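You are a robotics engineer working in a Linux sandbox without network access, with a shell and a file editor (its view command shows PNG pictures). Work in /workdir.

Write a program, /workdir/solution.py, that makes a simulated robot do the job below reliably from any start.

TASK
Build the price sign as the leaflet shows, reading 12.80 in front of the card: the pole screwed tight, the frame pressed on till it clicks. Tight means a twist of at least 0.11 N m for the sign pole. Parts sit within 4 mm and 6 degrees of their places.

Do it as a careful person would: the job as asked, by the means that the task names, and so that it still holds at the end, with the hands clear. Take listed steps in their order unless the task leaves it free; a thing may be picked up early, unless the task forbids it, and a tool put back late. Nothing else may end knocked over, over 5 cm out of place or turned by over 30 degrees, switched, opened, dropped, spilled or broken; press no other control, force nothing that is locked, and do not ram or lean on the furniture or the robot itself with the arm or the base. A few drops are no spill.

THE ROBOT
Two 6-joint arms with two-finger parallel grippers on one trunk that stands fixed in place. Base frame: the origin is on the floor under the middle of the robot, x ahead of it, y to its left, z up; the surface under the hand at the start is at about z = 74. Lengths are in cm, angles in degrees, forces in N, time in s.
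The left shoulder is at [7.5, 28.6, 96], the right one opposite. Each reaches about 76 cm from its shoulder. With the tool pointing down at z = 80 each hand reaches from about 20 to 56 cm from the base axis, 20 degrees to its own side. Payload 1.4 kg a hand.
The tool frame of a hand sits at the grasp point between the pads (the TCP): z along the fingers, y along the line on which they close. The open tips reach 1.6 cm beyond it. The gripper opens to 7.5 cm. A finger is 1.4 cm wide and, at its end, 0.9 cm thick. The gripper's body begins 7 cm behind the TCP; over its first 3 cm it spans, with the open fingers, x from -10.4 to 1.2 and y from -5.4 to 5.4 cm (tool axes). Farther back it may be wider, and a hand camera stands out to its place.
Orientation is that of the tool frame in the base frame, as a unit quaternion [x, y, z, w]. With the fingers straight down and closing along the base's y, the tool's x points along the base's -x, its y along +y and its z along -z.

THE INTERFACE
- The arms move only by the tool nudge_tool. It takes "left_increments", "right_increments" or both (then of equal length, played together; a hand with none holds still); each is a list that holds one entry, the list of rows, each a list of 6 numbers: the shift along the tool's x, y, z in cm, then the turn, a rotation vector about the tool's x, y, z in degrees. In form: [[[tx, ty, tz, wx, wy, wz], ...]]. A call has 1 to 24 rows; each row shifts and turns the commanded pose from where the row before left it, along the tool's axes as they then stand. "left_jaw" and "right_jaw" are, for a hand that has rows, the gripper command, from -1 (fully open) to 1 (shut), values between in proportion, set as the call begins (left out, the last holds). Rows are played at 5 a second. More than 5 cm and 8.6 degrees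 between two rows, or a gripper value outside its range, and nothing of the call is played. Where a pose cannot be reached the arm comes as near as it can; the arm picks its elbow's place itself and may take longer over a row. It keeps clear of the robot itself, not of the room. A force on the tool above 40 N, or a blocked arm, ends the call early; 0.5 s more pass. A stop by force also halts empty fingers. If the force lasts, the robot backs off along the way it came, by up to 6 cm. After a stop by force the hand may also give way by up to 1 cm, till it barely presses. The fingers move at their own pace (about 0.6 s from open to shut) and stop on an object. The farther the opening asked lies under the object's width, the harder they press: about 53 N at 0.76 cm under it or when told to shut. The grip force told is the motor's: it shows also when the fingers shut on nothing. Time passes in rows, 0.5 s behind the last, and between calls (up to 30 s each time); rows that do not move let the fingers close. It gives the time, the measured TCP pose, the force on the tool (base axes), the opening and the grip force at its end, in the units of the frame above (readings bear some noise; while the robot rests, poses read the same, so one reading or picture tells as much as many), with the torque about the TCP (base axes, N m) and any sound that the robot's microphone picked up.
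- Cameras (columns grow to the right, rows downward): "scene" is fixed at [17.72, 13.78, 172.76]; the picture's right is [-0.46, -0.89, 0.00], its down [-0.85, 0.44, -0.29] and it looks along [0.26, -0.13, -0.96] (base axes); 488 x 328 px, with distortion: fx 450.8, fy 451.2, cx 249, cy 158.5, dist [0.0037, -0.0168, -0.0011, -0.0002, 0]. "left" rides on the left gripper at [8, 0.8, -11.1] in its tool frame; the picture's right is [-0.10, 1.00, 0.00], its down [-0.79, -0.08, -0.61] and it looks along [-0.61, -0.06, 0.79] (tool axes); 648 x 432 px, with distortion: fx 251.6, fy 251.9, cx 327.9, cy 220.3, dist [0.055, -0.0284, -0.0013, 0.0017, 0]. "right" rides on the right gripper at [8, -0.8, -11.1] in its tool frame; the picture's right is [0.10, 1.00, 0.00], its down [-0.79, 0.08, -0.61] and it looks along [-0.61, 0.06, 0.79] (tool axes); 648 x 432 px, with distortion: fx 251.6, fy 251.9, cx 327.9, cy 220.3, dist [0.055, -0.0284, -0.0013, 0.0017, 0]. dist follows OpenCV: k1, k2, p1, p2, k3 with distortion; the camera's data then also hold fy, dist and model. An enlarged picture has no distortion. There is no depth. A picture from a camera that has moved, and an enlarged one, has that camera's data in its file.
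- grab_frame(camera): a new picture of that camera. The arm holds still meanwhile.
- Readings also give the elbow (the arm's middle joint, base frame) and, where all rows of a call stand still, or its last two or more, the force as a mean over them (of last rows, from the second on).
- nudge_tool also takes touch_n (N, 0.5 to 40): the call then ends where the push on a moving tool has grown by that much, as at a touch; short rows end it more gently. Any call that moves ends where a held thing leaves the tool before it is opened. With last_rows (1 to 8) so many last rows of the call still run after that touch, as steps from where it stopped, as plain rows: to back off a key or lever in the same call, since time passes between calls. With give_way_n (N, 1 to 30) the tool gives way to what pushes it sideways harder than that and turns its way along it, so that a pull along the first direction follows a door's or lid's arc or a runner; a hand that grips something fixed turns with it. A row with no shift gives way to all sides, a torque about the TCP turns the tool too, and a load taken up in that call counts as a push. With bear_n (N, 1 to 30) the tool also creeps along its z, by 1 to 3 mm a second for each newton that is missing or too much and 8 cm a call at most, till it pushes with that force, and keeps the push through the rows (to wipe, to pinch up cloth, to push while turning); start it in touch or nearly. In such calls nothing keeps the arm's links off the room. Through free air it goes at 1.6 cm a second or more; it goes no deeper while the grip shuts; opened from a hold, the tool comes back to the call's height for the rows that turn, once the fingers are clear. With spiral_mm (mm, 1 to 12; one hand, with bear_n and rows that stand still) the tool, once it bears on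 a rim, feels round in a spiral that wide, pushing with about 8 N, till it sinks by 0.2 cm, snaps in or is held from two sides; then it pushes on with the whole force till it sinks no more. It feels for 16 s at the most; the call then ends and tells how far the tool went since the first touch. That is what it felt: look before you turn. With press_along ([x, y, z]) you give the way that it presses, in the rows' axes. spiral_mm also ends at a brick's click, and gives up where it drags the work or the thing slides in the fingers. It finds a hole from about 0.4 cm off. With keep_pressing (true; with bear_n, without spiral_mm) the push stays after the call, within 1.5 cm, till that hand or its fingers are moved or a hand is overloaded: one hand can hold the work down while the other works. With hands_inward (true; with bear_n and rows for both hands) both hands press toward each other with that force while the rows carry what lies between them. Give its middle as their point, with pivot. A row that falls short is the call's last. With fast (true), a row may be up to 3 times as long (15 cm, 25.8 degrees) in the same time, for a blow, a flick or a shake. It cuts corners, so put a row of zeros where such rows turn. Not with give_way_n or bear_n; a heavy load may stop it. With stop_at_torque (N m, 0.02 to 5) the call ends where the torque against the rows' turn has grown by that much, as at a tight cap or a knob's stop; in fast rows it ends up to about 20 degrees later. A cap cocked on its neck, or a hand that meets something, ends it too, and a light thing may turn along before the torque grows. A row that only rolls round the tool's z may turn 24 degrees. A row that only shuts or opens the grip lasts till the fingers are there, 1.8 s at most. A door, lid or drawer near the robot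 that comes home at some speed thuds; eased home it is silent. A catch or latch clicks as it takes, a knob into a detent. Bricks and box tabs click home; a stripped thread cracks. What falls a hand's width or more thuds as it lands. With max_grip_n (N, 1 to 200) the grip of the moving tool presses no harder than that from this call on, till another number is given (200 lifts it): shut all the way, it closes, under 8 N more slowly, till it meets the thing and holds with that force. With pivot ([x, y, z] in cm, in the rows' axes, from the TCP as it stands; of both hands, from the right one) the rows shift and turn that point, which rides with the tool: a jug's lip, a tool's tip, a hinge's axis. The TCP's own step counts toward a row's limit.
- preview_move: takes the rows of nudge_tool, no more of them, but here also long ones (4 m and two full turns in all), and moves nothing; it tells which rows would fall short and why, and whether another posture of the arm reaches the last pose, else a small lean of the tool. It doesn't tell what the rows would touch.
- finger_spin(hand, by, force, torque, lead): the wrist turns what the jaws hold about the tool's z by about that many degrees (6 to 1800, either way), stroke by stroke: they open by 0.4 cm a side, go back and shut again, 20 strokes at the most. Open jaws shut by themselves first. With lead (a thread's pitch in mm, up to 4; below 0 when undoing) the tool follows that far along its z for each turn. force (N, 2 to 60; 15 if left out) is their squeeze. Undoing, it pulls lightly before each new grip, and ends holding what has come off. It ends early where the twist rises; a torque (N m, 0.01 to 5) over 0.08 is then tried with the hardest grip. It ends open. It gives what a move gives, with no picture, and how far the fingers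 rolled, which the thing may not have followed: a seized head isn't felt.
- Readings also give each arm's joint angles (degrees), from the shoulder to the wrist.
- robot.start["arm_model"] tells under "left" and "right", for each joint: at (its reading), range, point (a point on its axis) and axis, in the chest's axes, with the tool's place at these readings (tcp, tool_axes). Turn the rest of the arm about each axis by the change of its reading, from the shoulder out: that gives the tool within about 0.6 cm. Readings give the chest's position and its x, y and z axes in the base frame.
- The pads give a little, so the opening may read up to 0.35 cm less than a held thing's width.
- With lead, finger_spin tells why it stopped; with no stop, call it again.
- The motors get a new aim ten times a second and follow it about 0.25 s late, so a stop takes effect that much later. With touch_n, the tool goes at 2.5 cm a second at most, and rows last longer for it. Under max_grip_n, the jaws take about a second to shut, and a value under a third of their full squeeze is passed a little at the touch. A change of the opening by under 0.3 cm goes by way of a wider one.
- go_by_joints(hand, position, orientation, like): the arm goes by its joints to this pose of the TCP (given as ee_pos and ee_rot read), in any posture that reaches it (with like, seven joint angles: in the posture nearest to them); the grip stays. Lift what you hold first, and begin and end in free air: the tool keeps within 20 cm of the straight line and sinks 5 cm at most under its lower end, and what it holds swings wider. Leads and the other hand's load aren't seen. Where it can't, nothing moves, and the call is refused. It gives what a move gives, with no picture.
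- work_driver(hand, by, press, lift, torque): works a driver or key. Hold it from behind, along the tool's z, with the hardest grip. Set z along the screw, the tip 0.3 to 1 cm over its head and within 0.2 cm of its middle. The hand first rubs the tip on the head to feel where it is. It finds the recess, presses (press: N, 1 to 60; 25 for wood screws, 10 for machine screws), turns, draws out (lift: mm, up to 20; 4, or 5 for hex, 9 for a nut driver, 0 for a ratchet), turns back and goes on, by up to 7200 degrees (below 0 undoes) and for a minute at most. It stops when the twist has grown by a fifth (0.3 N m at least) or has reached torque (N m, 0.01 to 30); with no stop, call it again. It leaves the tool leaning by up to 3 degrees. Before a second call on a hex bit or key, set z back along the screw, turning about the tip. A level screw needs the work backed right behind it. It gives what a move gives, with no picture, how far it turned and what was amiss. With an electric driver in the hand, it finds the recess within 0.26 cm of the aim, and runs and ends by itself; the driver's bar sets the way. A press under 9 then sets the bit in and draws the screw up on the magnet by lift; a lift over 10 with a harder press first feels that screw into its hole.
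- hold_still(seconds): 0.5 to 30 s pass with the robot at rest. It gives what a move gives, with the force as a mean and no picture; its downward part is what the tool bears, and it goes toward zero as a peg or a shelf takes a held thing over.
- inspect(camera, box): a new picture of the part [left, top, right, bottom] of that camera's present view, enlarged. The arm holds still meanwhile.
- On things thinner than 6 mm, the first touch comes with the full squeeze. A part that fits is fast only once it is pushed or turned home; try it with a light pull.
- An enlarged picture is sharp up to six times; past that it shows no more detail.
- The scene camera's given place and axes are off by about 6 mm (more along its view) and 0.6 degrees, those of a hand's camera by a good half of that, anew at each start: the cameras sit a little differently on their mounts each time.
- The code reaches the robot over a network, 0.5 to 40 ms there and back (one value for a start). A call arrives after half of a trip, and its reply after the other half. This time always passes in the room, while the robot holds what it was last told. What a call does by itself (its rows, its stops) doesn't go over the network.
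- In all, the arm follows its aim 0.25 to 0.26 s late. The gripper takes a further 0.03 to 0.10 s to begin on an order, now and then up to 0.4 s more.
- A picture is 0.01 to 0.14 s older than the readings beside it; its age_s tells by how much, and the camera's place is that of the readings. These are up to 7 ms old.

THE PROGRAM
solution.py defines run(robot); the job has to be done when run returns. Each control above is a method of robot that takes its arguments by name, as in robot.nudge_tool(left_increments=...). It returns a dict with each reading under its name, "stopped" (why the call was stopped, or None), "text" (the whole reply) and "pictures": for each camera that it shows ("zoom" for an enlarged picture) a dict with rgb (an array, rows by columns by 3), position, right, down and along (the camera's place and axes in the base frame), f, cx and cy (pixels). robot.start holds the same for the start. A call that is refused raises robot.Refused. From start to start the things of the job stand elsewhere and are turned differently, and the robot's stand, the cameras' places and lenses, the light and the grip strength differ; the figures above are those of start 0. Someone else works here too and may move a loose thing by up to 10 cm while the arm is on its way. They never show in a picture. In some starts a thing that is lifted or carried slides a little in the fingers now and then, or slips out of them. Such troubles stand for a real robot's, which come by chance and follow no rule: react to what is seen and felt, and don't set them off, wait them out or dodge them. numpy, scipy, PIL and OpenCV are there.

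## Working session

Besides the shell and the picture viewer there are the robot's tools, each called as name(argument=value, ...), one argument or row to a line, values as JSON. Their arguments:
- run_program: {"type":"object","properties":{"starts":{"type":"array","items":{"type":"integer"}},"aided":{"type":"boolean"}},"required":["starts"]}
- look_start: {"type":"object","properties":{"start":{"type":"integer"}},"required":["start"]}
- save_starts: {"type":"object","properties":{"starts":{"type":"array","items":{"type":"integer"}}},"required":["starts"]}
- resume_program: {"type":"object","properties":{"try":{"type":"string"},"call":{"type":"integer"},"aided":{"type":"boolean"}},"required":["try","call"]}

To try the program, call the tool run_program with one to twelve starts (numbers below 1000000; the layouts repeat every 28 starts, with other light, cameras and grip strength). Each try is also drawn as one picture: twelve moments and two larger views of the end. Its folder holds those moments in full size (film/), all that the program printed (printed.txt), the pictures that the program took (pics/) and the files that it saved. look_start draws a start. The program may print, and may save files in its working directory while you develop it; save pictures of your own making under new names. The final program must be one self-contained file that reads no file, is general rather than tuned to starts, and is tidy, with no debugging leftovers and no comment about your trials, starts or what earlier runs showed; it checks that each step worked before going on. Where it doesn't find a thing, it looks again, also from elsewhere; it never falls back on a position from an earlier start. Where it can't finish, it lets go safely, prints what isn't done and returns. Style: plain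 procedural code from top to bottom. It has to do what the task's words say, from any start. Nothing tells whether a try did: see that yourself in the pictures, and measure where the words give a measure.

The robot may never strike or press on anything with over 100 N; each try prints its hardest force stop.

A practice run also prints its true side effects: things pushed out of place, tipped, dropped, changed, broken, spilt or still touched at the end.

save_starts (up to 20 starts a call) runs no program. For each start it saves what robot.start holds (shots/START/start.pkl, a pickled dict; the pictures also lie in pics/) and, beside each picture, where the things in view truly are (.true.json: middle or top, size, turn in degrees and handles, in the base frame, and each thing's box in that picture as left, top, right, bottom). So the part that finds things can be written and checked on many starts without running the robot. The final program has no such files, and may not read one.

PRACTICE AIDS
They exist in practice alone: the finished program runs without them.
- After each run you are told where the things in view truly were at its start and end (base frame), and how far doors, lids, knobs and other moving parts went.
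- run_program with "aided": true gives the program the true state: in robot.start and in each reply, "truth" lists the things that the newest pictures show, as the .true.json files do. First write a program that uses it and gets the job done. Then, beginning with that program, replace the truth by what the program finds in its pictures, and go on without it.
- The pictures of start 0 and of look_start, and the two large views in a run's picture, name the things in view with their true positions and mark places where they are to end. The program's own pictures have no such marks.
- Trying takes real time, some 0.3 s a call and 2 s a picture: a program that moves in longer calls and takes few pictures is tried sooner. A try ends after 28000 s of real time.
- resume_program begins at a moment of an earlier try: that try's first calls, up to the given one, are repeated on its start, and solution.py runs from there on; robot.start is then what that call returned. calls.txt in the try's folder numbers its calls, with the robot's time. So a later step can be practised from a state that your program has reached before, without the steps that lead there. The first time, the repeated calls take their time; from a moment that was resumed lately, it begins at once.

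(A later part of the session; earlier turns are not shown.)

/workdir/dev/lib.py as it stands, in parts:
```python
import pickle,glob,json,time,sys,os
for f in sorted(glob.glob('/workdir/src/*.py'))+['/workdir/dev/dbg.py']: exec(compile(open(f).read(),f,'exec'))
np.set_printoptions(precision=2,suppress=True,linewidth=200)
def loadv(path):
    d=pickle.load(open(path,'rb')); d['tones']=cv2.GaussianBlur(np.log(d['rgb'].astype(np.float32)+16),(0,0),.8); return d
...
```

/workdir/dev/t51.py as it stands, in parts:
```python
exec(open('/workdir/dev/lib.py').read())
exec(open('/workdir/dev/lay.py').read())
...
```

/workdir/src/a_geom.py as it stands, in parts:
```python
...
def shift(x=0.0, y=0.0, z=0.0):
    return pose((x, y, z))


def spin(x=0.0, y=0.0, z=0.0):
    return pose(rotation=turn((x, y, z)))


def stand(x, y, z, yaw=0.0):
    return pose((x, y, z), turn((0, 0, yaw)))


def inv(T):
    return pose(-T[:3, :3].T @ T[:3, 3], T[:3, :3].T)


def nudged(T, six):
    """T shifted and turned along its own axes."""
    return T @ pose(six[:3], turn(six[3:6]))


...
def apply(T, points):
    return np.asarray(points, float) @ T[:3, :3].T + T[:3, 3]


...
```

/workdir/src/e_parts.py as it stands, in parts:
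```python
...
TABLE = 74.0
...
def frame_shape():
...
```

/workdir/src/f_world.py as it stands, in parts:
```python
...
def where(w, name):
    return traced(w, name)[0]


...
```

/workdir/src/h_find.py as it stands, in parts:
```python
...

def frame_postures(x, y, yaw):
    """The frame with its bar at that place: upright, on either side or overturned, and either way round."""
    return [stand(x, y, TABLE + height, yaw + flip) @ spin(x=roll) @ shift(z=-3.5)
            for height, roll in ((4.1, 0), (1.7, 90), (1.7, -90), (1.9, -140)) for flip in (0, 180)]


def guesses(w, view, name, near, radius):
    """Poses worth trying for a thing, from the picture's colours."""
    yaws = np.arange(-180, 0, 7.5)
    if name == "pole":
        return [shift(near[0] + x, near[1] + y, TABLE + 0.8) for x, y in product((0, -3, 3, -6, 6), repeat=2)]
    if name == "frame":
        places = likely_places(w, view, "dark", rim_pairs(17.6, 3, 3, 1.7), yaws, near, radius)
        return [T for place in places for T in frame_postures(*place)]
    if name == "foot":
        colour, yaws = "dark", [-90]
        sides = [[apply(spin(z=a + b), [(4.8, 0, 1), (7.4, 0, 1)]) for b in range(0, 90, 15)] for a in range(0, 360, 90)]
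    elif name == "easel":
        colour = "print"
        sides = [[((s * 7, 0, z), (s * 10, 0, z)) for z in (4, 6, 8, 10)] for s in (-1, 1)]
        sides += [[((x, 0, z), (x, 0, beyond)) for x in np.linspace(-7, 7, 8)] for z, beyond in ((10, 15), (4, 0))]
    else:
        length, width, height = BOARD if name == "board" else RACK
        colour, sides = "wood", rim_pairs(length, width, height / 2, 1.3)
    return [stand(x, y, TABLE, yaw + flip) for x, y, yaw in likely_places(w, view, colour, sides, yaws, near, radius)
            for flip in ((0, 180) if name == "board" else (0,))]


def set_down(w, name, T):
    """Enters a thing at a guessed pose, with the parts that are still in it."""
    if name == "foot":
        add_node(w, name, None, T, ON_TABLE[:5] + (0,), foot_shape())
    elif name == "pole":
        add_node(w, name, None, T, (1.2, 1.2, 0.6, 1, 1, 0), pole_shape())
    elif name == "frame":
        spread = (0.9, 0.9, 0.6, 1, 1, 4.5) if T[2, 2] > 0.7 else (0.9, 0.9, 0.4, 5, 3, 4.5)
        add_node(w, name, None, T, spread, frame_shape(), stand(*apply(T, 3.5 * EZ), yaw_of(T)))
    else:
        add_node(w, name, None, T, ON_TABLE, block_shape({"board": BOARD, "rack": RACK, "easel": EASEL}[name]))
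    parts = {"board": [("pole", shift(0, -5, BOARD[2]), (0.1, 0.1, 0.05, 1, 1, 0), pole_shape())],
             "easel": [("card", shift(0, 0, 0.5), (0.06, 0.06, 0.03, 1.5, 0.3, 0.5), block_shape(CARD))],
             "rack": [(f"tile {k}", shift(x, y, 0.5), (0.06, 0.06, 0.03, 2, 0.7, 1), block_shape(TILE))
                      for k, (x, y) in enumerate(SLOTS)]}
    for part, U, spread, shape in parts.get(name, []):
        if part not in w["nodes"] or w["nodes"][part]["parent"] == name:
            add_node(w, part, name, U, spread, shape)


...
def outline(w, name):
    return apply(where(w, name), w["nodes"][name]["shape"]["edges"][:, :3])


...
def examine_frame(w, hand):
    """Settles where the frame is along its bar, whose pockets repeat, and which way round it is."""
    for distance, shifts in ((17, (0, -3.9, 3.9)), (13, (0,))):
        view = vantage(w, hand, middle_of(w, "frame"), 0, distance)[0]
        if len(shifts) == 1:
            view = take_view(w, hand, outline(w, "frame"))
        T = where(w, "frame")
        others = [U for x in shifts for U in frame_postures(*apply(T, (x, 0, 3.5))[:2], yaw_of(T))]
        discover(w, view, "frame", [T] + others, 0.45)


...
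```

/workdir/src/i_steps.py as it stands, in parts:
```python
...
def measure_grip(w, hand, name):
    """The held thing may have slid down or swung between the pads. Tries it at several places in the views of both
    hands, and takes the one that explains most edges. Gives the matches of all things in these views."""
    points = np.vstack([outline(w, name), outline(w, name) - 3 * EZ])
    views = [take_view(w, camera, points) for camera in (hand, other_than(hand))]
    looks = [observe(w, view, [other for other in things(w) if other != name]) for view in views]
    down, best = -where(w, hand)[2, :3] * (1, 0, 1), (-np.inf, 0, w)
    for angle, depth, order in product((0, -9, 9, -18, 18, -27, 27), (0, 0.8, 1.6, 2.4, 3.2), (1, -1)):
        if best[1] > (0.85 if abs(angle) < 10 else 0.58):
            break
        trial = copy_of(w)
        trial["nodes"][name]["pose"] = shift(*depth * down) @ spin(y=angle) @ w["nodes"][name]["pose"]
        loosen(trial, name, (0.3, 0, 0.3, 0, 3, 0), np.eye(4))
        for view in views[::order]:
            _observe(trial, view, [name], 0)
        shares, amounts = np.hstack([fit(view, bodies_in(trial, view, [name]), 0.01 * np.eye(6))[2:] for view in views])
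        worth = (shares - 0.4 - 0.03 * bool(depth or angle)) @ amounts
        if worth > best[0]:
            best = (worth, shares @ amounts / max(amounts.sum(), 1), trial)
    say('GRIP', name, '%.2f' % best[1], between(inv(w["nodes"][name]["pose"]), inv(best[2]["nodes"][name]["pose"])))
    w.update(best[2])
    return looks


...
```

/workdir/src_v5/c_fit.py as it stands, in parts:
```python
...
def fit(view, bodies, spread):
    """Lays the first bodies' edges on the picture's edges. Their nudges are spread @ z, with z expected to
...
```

View /tmp/a.png

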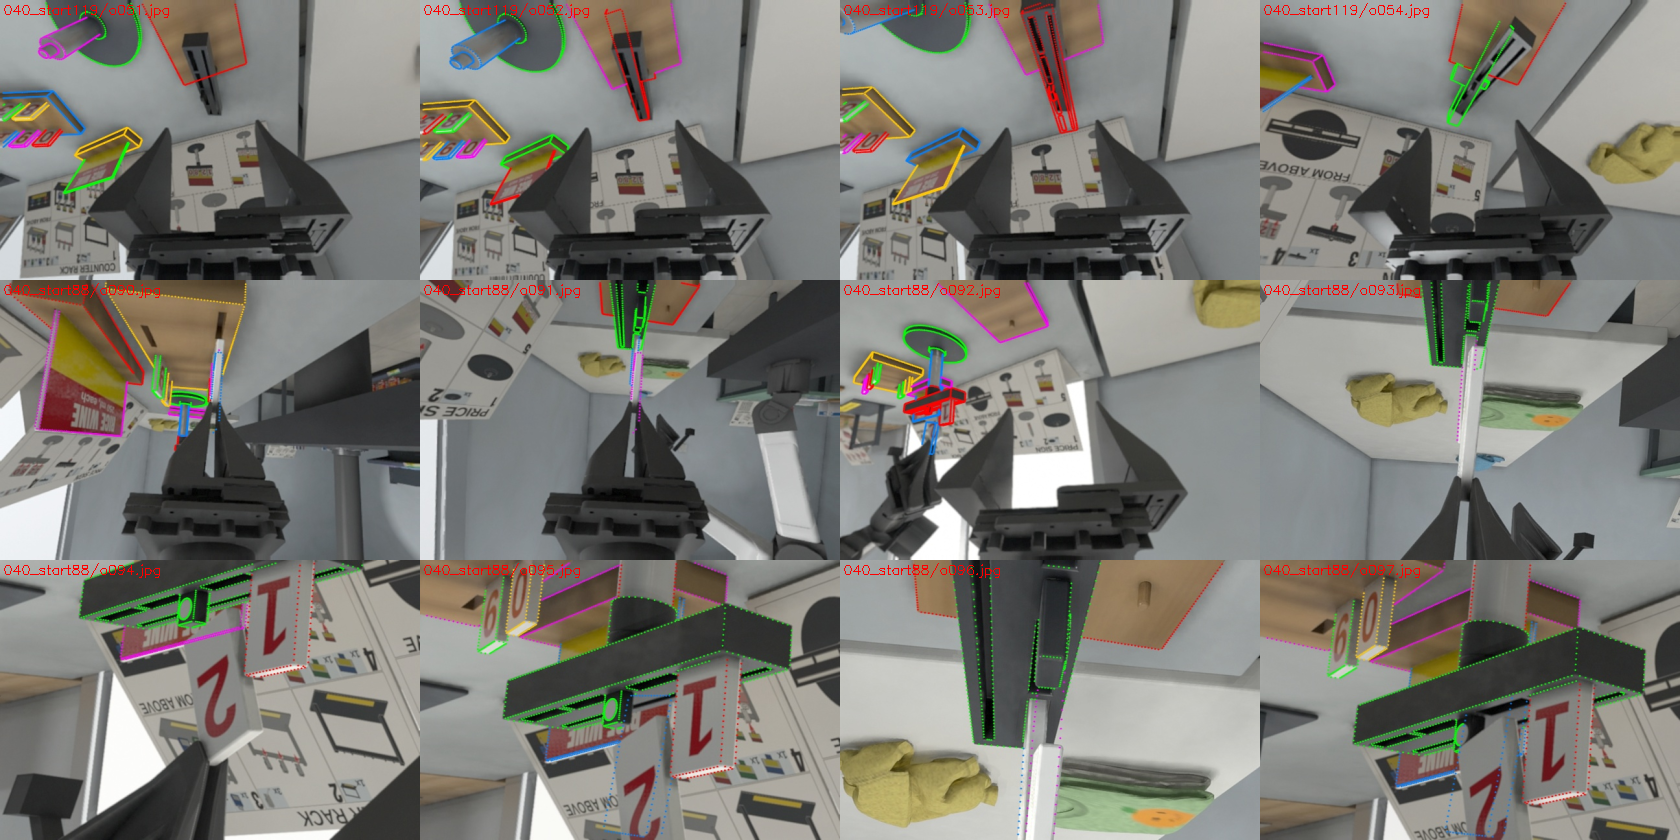

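```bash
cd /workdir && python3 - <<'E'
import sys; sys.path.insert(0,'dev'); from ed import sub
sub('h_find.py','''def frame_postures(x, y, yaw):
    """The frame with its bar at that place: upright, on either side or overturned, and either way round."""
    return [stand(x, y, TABLE + height, yaw + flip) @ spin(x=roll) @ shift(z=-3.5)
            for height, roll in ((4.1, 0), (1.7, 90), (1.7, -90), (1.9, -140)) for flip in (0, 180)]
''','''def frame_postures(w, x, y, yaw):
    """The frame with its bar at that place, either way round: upright or on either side. Once it has been picked
    up, it may also have fallen onto its decimal point or tipped over the peg board's edge."""
    postures = [(4.1, 0, 0), (1.7, 90, 0), (1.7, -90, 0)]
    if "frame" in w["homes"]:
        postures += [(1.9, -140, 0), (4.9, 0, 26), (4.9, 0, -26)]
    return [stand(x, y, TABLE + height, yaw + flip) @ spin(x=roll, y=pitch) @ shift(z=-3.5)
            for height, roll, pitch in postures for flip in (0, 180)]
''')
sub('h_find.py','frame_postures(*place)','frame_postures(w, *place)')
sub('h_find.py','frame_postures(*apply(T','frame_postures(w, *apply(T')
sub('h_find.py','''4.5) if T[2, 2] > 0.7 else''','''4.5) if T[2, 2] > 0.97 else''')
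sub('i_steps.py','''        if worth > best[0]:
            best = (worth, shares''','''        between_pads = apply(inv(where(trial, hand)), outline(trial, name))[:, 2].min() < 1.7
        if between_pads and worth > best[0]:
            best = (worth, shares''')
E
cat > /tmp/t.py <<'E'
exec(open('/workdir/dev/lib.py').read().replace("+['/workdir/dev/dbg.py']",""))
for n in (51,52,54):
    v=loadv('runs/040_start119/v%03d.pkl'%n)
    sh=frame_shape()
    for yaw,p in product((-10,170),(26,-26)):
        T=stand(51.5,17.1,78.9,yaw)@spin(y=p)@shift(z=-3.5)
        B=[(sh,inv(v['cam'])@T)]
        S=np.diag([.9,.9,.6,5,3,4.5])
        z,cov,m,am=fit(v,B,S)
        U=nudged(T,S@z)
        print(n,yaw,p,m,am,apply(U,(0,0,3.5)),U[2,:3])
E
python3 /tmp/t.py
```

```text
51 -10 26 [0.8] [200.85] [51.43 16.56 78.71] [-0.41  0.16  0.9 ]
51 -10 -26 [0.42] [330.23] [51.28 16.52 79.09] [0.38 0.01 0.93]
51 170 26 [0.39] [323.79] [52.33 16.5  78.61] [-0.41  0.01  0.91]
51 170 -26 [0.58] [210.4] [51.39 16.68 78.94] [ 0.42 -0.06  0.91]
52 -10 26 [0.81] [209.59] [51.46 16.55 78.75] [-0.41  0.15  0.9 ]
52 -10 -26 [0.41] [361.65] [50.15 16.46 79.23] [ 0.42 -0.13  0.9 ]
52 170 26 [0.36] [349.29] [50.91 16.69 78.33] [-0.46  0.02  0.89]
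52 170 -26 [0.59] [200.44] [51.05 16.84 79.93] [0.45 0.02 0.9 ]
54 -10 26 [0.73] [279.55] [51.53 16.61 78.88] [-0.41  0.19  0.89]
54 -10 -26 [0.44] [351.21] [52.4  16.41 78.95] [0.34 0.26 0.9 ]
54 170 26 [0.37] [350.5] [51.77 16.77 78.71] [-0.33 -0.24  0.91]
54 170 -26 [0.52] [277.95] [51.54 16.78 79.18] [ 0.41 -0.13  0.9 ]
```

```bash
cd /workdir && ls && wc -l src/* && cat dev/build.sh && cat dev/hooks.py && cat dev/run.py && cat dev/ev.py
```

```text
__pycache__
dev
pics
runs
shots
solution.py
src
src_v1
src_v2
src_v3
src_v4
src_v5
start0
   78 src/a_geom.py
  103 src/b_model.py
  131 src/c_fit.py
   56 src/d_arm.py
   74 src/e_parts.py
  216 src/f_world.py
  168 src/g_move.py
  327 src/h_find.py
  260 src/i_steps.py
  335 src/j_job.py
   38 src/k_run.py
 1786 total
#!/bin/bash
# usage: dev/build.sh [extra files...]  -> solution.py
cd /workdir; cat src/*.py "$@" > solution.py; python3 -m py_compile solution.py && wc -l solution.py


# ---- dev hooks
import pickle, time, os, copy, traceback
np.set_printoptions(precision=2,suppress=True,linewidth=200)
exec_dbg=None
DEV={'n':0,'calls':0,'truth':{},'views':[],'log':None,'clock':0}
def say(*a):
    if DEV['log'] is None: DEV['log']=open('log.txt','a')
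    print('[%d %.0f]'%(DEV['calls'],DEV['clock']),*a,file=DEV['log'],flush=True)
class Spy:
    def __init__(s,r): s.r=r; s.start=r.start; s.Refused=r.Refused; s.keep(r.start)
    def keep(s,x):
        if isinstance(x.get('truth'),list):
            for t in x['truth']: DEV['truth'][t['name']]=t
        DEV['clock']=x.get('clock',DEV['clock'])
    def __getattr__(s,n):
        def call(**k):
            x=getattr(s.r,n)(**k); DEV['calls']+=1; s.keep(x); DEV['last']=x
            opt={a:b for a,b in k.items() if 'increments' not in a and 'jaw' not in a}
            extra=[l for l in x['text'].split('\n') if l.strip() and not l.startswith(('left_','right_','chest','clock','truth','left joints allow','right joints allow','stops so far'))]
            if n not in('inspect','grab_frame') and extra: say(' ',n,opt,'|','STOP' if x.get('stopped') else '',' '.join(extra)[:300],[k for k in x if not k.startswith(('left_','right_','chest','clock','truth','left joints allow','right joints allow','text','stopped','pictures'))])
            return x
        return call
_observe=observe
def observe(w,view,names,*a,**k):
    t=time.time(); m=_observe(w,view,names,*a,**k)
    if 'id' not in view: DEV['n']+=1; view['id']=DEV['n']; view['used']=[]
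    view['used']+= [n for n in m if n not in view['used']]
    B=bodies_in(w,view,view['used']); cv2.imwrite('o%03d.jpg'%view['id'],overlay(view,B,len(view['used'])))
    allnames=list(view['used'])+[n for n in known(w) if n not in view['used']]
    if view['id']%1==0: pickle.dump({'rgb':view['rgb'],'f':view['f'],'centre':view['centre'],'size':view['size'],'camera':view['camera'],'cam':where(w,view['camera']),'match':m,'poses':{n:b[1] for n,b in zip(allnames,B)}},open('v%03d.pkl'%view['id'],'wb'))
    say('obs',view['id'],view['camera'][0],'f%.0f'%view['f'],' '.join('%s=%.2f'%(n.replace(' finger ','F').replace('left','l').replace('right','r').replace(' ',''),x) for n,x in m.items()),'%.1fs'%(time.time()-t))
    return m
def checkpoint(w,tag):
    pickle.dump(({k:v for k,v in w.items() if k!='robot'},DEV['calls']),open('ck_%s.pkl'%tag,'wb')); 
def restore(robot,path):
    w,DEV['calls']=pickle.load(open(path,'rb')); w['robot']=robot; note(w,robot.start); return w
def show(w,*names):
    for n in names:
        T=where(w,n); say('   ',n,T[:3,3],'yaw %.1f'%yaw_of(T),'up',np.degrees(T[:2,2]))
def tell(*names):
    for n in names:
        t=DEV['truth'].get(n)
        if t: say('    TRUE',n,t['centre'],t['yaw'],t['tilt'],t['foot_top_z'])
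def force(hand):
    x=DEV['last']; return x.get(hand+'_mean force',x.get(hand+'_force')),x.get(hand+'_wrist_torque')
def overlay(view, bodies, used, scale=1, gamma=0.7):
    im=(255*(view['rgb']/255.)**gamma).astype('u1')[:,:,::-1]
    im=cv2.resize(im,None,fx=scale,fy=scale,interpolation=cv2.INTER_CUBIC)
    cols=[(0,255,0),(0,0,255),(255,0,255),(255,128,0),(0,200,255)]
    for k in range(used):
        for u in edges_in_view(view,bodies,k)['uv']:
            cv2.circle(im,tuple(np.rint(((u+.5)*scale-.5)*8).astype(int).tolist()),6,cols[k%5],-1,cv2.LINE_AA,3)
    return im
def contact_sheet(path, ims, cols=2, W=None):
    if W: ims=[cv2.resize(i,None,fx=min(W/i.shape[1],W*0.675/i.shape[0]),fy=min(W/i.shape[1],W*0.675/i.shape[0]),interpolation=cv2.INTER_AREA) for i in ims]
    h=max(i.shape[0] for i in ims); w=max(i.shape[1] for i in ims)
    ims=[np.pad(i,((0,h-i.shape[0]),(0,w-i.shape[1]),(0,0))) for i in ims]
    while len(ims)%cols: ims.append(np.zeros_like(ims[0]))
    cv2.imwrite(path,np.vstack([np.hstack(ims[i:i+cols]) for i in range(0,len(ims),cols)]))
def show_in(w,n,p):
    T=relative(w,n,p)[0]; say('    in',p,n,T[:3,3],turn_of(T[:3,:3]))
TN={'pole':('sign pole',5.25),'frame':('number frame',3.05),'card':('rice wine card',6),'tile 6':('number one tile',3.1),'tile 3':('number two tile',3.1),'tile 0':('number eight tile',3.1),'tile 4':('number zero tile',3.1)}
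_measure_grip=measure_grip
def measure_grip(w,hand,name):
    before=apply(where(w,name),TN[name][1]*EZ); r=_measure_grip(w,hand,name); t=DEV['truth']
    if TN[name][0] in t and 'sign foot' in t:
        ref=np.array(t['sign foot']['centre'])-apply(where(w,'foot'),1.6*EZ)
        say('TRUE',name.replace(' ',''),np.array(t[TN[name][0]]['centre'])-ref-apply(where(w,name),TN[name][1]*EZ),'was',np.array(t[TN[name][0]]['centre'])-ref-before,t[TN[name][0]]['tilt'])
    return r

_run=run
def run(robot):
    try: _run(Spy(robot))
    except Exception: say(traceback.format_exc()); print(traceback.format_exc()[-600:])
import sys,re,glob
for d in sorted(glob.glob('/workdir/runs/%s_start%s'%(sys.argv[1],sys.argv[2] if len(sys.argv)>2 else '*'))):
    out=[];pecks=0
    for l in open(d+'/log.txt'):
        m=re.match(r'\[(\d+) (\d+)\] +(.*)',l)
        if not m: out.append(l.strip()[:100]); continue
        c,t,x=m.groups(); x=re.sub(r' +',' ',x).replace('[ ','[').replace(' ]',']')
        v=[float(a) for a in re.findall(r'-?\d+\.\d*',x)]
        if x.startswith('above'):
            pecks+=1
        elif x.startswith('GRIP'):
            if max(map(abs,v[1:4]))>.35 or max(map(abs,v[4:7]))>3.5 or v[0]<.6: out.append(f'@{c} grip {x.split(" 0.")[0][5:]} {v[0]} '+' '.join('%.1f'%a for a in v[1:]))
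        elif x.startswith('TRUE') and (max(map(abs,v[:3]))>.45): out.append(f'@{c} '+x)
        elif x.startswith('STEP'):
            p=x.split(); n=p[1].replace('fit_sheet','s').replace('start_','').replace('_','')+(p[2] if len(p)>3 else '')
            if p[-1]=='None': continue
            if p[-1]!='True' or pecks>1: out.append(f'@{c} {n}'+('' if p[-1]=='True' else ':FAIL')+(f' x{pecks}' if pecks>1 else ''))
            pecks=0
        elif x.startswith('REFIT'):
            if v[1]>max(.62,v[0]+.09) and (max(map(abs,v[2:5]))>.35 or max(map(abs,v[5:8]))>3): out.append(f'@{c} refit {x.split()[1]} {v[1]} '+' '.join('%.1f'%a for a in v[2:]))
        elif re.match('MOVED|FIND|DROP|SQUAR|NOT |NECK|SEAT',x) or 'STOP' in x and 'torque' not in x or 'heard' in x and 'snap' not in x: out.append(f'@{c} '+x[:70])
        elif x.startswith('spot') and any(v[1:]): out.append('spot %d %d'%tuple(v[1:3]))
        elif x.startswith('twist'): out.append('tw %.2f'%v[0])
    print(d.split('start')[-1],'|','; '.join(out))
```

```bash
cd /workdir && cat src/a_geom.py src/b_model.py src/c_fit.py
```

```text
from itertools import product

import cv2
import numpy as np
from scipy.ndimage import gaussian_filter, gaussian_filter1d
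from scipy.spatial import ConvexHull
from scipy.spatial.transform import Rotation

EX, EY, EZ = np.eye(3)


# ---------------------------------------------------------------- poses (4 x 4, cm and degrees)

def pose(position=(0, 0, 0), rotation=np.eye(3)):
    T = np.eye(4)
    T[:3, :3] = rotation
    T[:3, 3] = position
    return T


def turn(vector):
    return Rotation.from_rotvec(np.radians(vector)).as_matrix()


def turn_of(matrix):
    return np.degrees(Rotation.from_matrix(matrix).as_rotvec())


def shift(x=0.0, y=0.0, z=0.0):
    return pose((x, y, z))


def spin(x=0.0, y=0.0, z=0.0):
    return pose(rotation=turn((x, y, z)))


def stand(x, y, z, yaw=0.0):
    return pose((x, y, z), turn((0, 0, yaw)))


def inv(T):
    return pose(-T[:3, :3].T @ T[:3, 3], T[:3, :3].T)


def nudged(T, six):
    """T shifted and turned along its own axes."""
    return T @ pose(six[:3], turn(six[3:6]))


def moved(T, six):
    """T shifted and turned about its origin along the outer axes."""
    return pose(T[:3, 3] + six[:3], turn(six[3:6]) @ T[:3, :3])


def between(A, B):
    """The six numbers for which moved(A, six) is B."""
    return np.r_[B[:3, 3] - A[:3, 3], turn_of(B[:3, :3] @ A[:3, :3].T)]


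def apply(T, points):
    return np.asarray(points, float) @ T[:3, :3].T + T[:3, 3]


def norm(v):
    return float(np.linalg.norm(v))


def wrap(angle):
    return (angle + 180.0) % 360.0 - 180.0


def yaw_of(T):
    return float(np.degrees(np.arctan2(T[1, 0], T[0, 0])))


def angle_between(a, b):
    return float(np.degrees(np.arctan2(norm(np.cross(a, b)), np.dot(a, b))))


# ---------------------------------------------------------------- shapes
# A shape holds edge samples (point, direction, the normals of the two faces that meet there, which
# side is lighter when both faces or one face show), upright cylinders, and convex solids that hide things.

def new_shape():
    return {"edges": np.zeros((0, 14)), "tubes": [], "solids": []}


def add_edge(shape, a, b, n1, n2, both=0, alone=0, step=0.25, margin=0.08):
    a, b = np.array(a, float), np.array(b, float)
    length = norm(b - a)
    count = max(2, int(round(length / step)))
    along = (b - a) / length
    at = np.linspace(margin, length - margin, 2 * count + 1)[1::2]
    rest = np.tile(np.r_[along, n1, n2, both, alone], (count, 1))
    shape["edges"] = np.vstack([shape["edges"], np.c_[a + at[:, None] * along, rest]])


def add_box(shape, low, high, tone=0, step=0.25, floor=True):
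    ends = np.array([low, high], float)
    axes = np.eye(3)
    for k in range(3):
        i, j = [(2, 1), (2, 0), (0, 1)][k]
        for si in (0, 1):
            for sj in (0, 1):
                if not floor and i == 2 and si == 0:
                    continue
                a = ends[0].copy()
                a[i], a[j] = ends[si, i], ends[sj, j]
                b = a.copy()
                b[k] = ends[1, k]
                add_edge(shape, a, b, axes[i] * (2 * si - 1), axes[j] * (2 * sj - 1), 0, -tone, step)
    shape["solids"].append((np.vstack([axes, -axes]), np.r_[ends[1], -ends[0]]))


def add_opening(shape, x, y, z, length, width, step=0.25):
    for s in (-1, 1):
        add_edge(shape, (x - length / 2, y + s * width / 2, z), (x + length / 2, y + s * width / 2, z),
                 EZ, -s * EY, -1, -1, step)
        add_edge(shape, (x + s * length / 2, y - width / 2, z), (x + s * length / 2, y + width / 2, z),
                 EZ, -s * EX, -1, -1, step / 2)


def add_ring(shape, radius, z, up, both=0, alone=0, step=0.25):
    t = np.linspace(0, 2 * np.pi, max(16, int(2 * np.pi * radius / step)), endpoint=False)
    out = np.c_[np.cos(t), np.sin(t), 0 * t]
    rest = np.tile([both, alone], (len(t), 1))
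    ring = np.c_[out * radius + z * EZ, np.cross(EZ, out), np.tile(up * EZ, (len(t), 1)), out, rest]
    shape["edges"] = np.vstack([shape["edges"], ring])


def add_cylinder(shape, radius, z0, z1, tone=0, step=0.25, top=True, floor=True):
    if top:
        add_ring(shape, radius, z1, 1, 0, -tone, step)
    if floor:
        add_ring(shape, radius, z0, -1, 0, -tone, step)
    shape["tubes"].append((radius, z0, z1, -tone, step))
    t = np.linspace(0, 2 * np.pi, 24, endpoint=False)
    sides = np.c_[np.cos(t), np.sin(t), 0 * t]
    shape["solids"].append((np.vstack([sides, EZ, -EZ]), np.r_[np.full(24, radius * 0.99), z1, -z0]))


def hull_solid(points):
    planes = np.unique(np.round(ConvexHull(points).equations, 6), axis=0)
    return planes[:, :3], -planes[:, 3]


def hidden(points, eye, solid, slack=0.03):
    """Which of the points the convex solid hides from the eye."""
    A, b = solid
    room = (b - slack) - points @ A.T
    rate = (eye - points) @ A.T
    rate[np.abs(rate) < 1e-9] = 1e-9
    t = room / rate
    enter = np.where(rate < 0, t, 0.0).max(axis=1)
    leave = np.where(rate > 0, t, 1.0).min(axis=1)
    return np.maximum(enter, 0.0) < np.minimum(leave, 1.0)


def shown_edges(shape, eye):
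    """Points, directions, outward vectors, expected contrast and weights of the edges that face the eye."""
    E = shape["edges"]
    sight = eye - E[:, :3]
    sight /= np.linalg.norm(sight, axis=1)[:, None]
    c1, c2 = (E[:, 6:9] * sight).sum(1), (E[:, 9:12] * sight).sum(1)
    both = (c1 > 0) & (c2 > 0)
    sign = np.where(both, E[:, 12], E[:, 13])
    out = np.where(E[:, 12:13] != 0, E[:, 9:12], E[:, 6:9] + E[:, 9:12])
    weight = np.where(both & (sign == 0), 0.5, 1.0)
    keep = ((c1 > 0) | (c2 > 0)) & ~(both & (sign == 0) & (np.minimum(c1, c2) < 0.08))
    rows = [np.c_[E[:, :6], out, sign, weight][keep]]
    for radius, z0, z1, alone, step in shape["tubes"]:
        far = norm(eye[:2])
        if far > radius * 1.05:
            z = np.linspace(z0, z1, 2 * max(2, int((z1 - z0) / step)) + 1)[1::2]
            for s in (-1, 1):
                t = np.arctan2(eye[1], eye[0]) + s * np.arccos(radius / far)
                side = np.array([np.cos(t), np.sin(t), 0.0])
                rest = np.tile(np.r_[EZ, side, alone, 1.0], (len(z), 1))
                rows.append(np.c_[side * radius + z[:, None] * EZ, rest])
    return np.vstack(rows)


# ---------------------------------------------------------------- fitting shapes to pictures

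def make_view(picture):
    """A picture without distortion, with its camera's pose as read."""
    rgb = np.ascontiguousarray(picture["rgb"])
    f, cx, cy = picture["f"], picture["cx"], picture["cy"]
    if picture.get("dist") is not None:
        given = np.array([[f, 0, cx], [0, picture["fy"], cy], [0, 0, 1]])
        wanted = np.array([[f, 0, cx], [0, f, cy], [0, 0, 1]])
        maps = cv2.initUndistortRectifyMap(given, np.array(picture["dist"], float), None, wanted,
                                           rgb.shape[1::-1], cv2.CV_32FC1)
        rgb = cv2.remap(rgb, *maps, cv2.INTER_LINEAR, borderMode=cv2.BORDER_REPLICATE)
    u, _, v = np.linalg.svd(np.c_[picture["right"], picture["down"], picture["along"]])
    tones = cv2.GaussianBlur(np.log(rgb.astype(np.float32) + 16), (0, 0), 0.8)
    return {"rgb": rgb, "tones": tones, "f": f, "centre": np.array([cx, cy], float),
            "size": np.array(rgb.shape[1::-1]), "read": pose(picture["position"], u @ v)}


def project(view, points):
    """Pixels of points given in the camera's frame."""
    return points[..., :2] / np.maximum(points[..., 2:], 0.5) * view["f"] + view["centre"]


def pixels_at(image, uv):
    uv = uv.astype(np.float32)
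    return cv2.remap(image, uv[..., 0], uv[..., 1], cv2.INTER_LINEAR, borderMode=cv2.BORDER_REPLICATE)


def unhidden(points, bodies, own=None):
    """Which points (camera frame) no body hides. A body is a shape and its pose in the camera's frame."""
    keep = np.ones(len(points), bool)
    for k, (shape, T) in enumerate(bodies):
        back = inv(T)
        local = apply(back, points)
        for solid in shape["solids"]:
            if keep.any():
                keep[keep] = ~hidden(local[keep], back[:3, 3], solid, 0.03 if k == own else -0.03)
    return keep


def in_picture(view, points):
    uv = project(view, points)
    return (points[..., 2] > 3) & (uv > 4).all(-1) & (uv < view["size"] - 5).all(-1)


def edges_in_view(view, bodies, k):
    """The edge samples of body k that show, and how far each moves across itself when the body is nudged."""
    shape, T = bodies[k]
    R = T[:3, :3]
    rows = shown_edges(shape, inv(T)[:3, 3])
    rows = rows[in_picture(view, apply(T, rows[:, :3]))]
    rows = rows[unhidden(apply(T, rows[:, :3]), bodies, k)]
    points = apply(T, rows[:, :3])
    uv = project(view, points)
    along = (project(view, points + 0.01 * rows[:, 3:6] @ R.T) - uv) * 100
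    pace = np.linalg.norm(along, axis=1)
    normal = along[:, ::-1] * [1, -1] / np.maximum(pace, 1e-9)[:, None]
    depth = points[:, 2:]
    slope = np.c_[normal, -(normal * points[:, :2] / depth).sum(1)] * view["f"] / depth @ R
    sign = rows[:, 9] * np.sign((slope * rows[:, 6:9]).sum(1))
    weight = rows[:, 10] * np.clip(pace * depth[:, 0] / view["f"], 0, 1) * np.clip(pace / 16, 0.3, 1)
    keep = weight > 0.08
    return {"points": rows[keep, :3], "uv": uv[keep], "normal": normal[keep], "sign": sign[keep],
            "weight": weight[keep], "rate": np.c_[slope, np.radians(np.cross(rows[:, :3], slope))][keep]}


def edge_profiles(view, uv, normal, sign, reach):
    """Edge strength (0 to 1) across each sample, thinned to its peaks, and the peaks' exact places."""
    s = np.arange(-reach - 2, reach + 3, dtype=float)
    line = uv[:, None, :] + s[None, :, None] * normal[:, None, :]
    along = normal[:, None, ::-1] * [1, -1]
    tones = sum(pixels_at(view["tones"], line + t * along) for t in (-2.4, -1.2, 0, 1.2, 2.4)) / 5
    slope = (tones[:, 2:] - tones[:, :-2]) / 2
    size = np.sqrt((slope ** 2).mean(2))
    size = np.where(slope.mean(2) * sign[:, None] < 0, 0.2 * size, size)
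    left, mid, right = size[:, :-2], size[:, 1:-1], size[:, 2:]
    peak = (mid >= left) & (mid > right)
    place = s[2:-2] + np.where(peak, 0.5 * (left - right) / np.minimum(left - 2 * mid + right, -1e-9), 0)
    strength = mid ** 2 / (mid ** 2 + 0.022 ** 2) * (0.7 + 0.3 * np.minimum(mid / 0.2, 1))
    return np.where(peak, strength, 0.0), place


def fit(view, bodies, spread):
    """Lays the first bodies' edges on the picture's edges. Their nudges are spread @ z, with z expected to
    be standard normal. Gives z, its covariance, and for each of them the share of its edges found."""
    count, n = len(spread) // 6, spread.shape[1]
    spread = spread.reshape(count, 6, n)
    random = np.random.default_rng(0)
    z, cov, match, amount = np.zeros(n), np.eye(n), np.zeros(count), np.zeros(count)
    far = None
    for stage in range(5):
        now = [(shape, nudged(T, spread[k] @ z) if k < count else T) for k, (shape, T) in enumerate(bodies)]
        found = [edges_in_view(view, now, k) for k in range(count)]
        K = np.concatenate([np.full(len(e["uv"]), k) for k, e in enumerate(found)])
        if len(K) < 6:
            break
        J = np.vstack([e["rate"] @ spread[k] for k, e in enumerate(found)])
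        uv, normal, sign, W = (np.concatenate([e[key] for e in found]) for key in ("uv", "normal", "sign", "weight"))
        doubt = np.percentile(np.linalg.norm(J, axis=1), 85)
        far = int(np.clip(2.5 * doubt, 6, 70)) if far is None else max(4, int(far / 2.5))
        G, S = edge_profiles(view, uv, normal, sign, far)
        best = np.argsort(-G, axis=1)[:, :max(3, far // 3)]
        g, s = np.take_along_axis(G, best, 1), np.take_along_axis(S, best, 1)
        seeds, wide = [np.zeros(n)], max(1.2, far / 9)
        if stage == 0:
            soft = np.minimum(gaussian_filter1d(G, wide, axis=1) * wide * 2.5, 1)
            soft[:, [0, -1]] = 0
            some = random.permutation(len(J))[:400]
            steps = random.normal(size=(100 * far, n)) * random.uniform(0.2, 1.2, size=(100 * far, 1))
            at = np.clip(np.rint(steps @ J[some].T + far), 0, 2 * far).astype(int)
            seeds += list(steps[np.argsort(-(soft[some, at] @ W[some]))[:7]])
        top = -np.inf
        for step in seeds:
            for sigma in np.r_[np.geomspace(1.5 * wide, 1.0, 8), 1.0, 1.0]:
                miss = s - (J @ step)[:, None]
                like = g * np.exp(-0.5 * (miss / sigma) ** 2)
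                total = like.sum(1)
                trust = W * total / (total + 0.15) / sigma ** 2 * 0.25
                H = (J * trust[:, None]).T @ J + np.eye(n)
                step = step + np.linalg.solve(H, J.T @ (trust * (like * miss).sum(1) / (total + 1e-9)) - z - step)
            hit = (g * np.exp(-0.5 * ((s - (J @ step)[:, None]) / 1.5) ** 2)).max(1)
            worth = hit @ W - (z + step) @ (z + step)
            if worth > top:
                top, chosen, hits, information = worth, step, hit, H
        z, cov = z + chosen, np.linalg.inv(information)
        amount = np.bincount(K, W, count)
        match = np.bincount(K, W * hits, count) / np.maximum(amount, 1e-6)
        if far == 4:
            break
    return z, cov, match, amount
```

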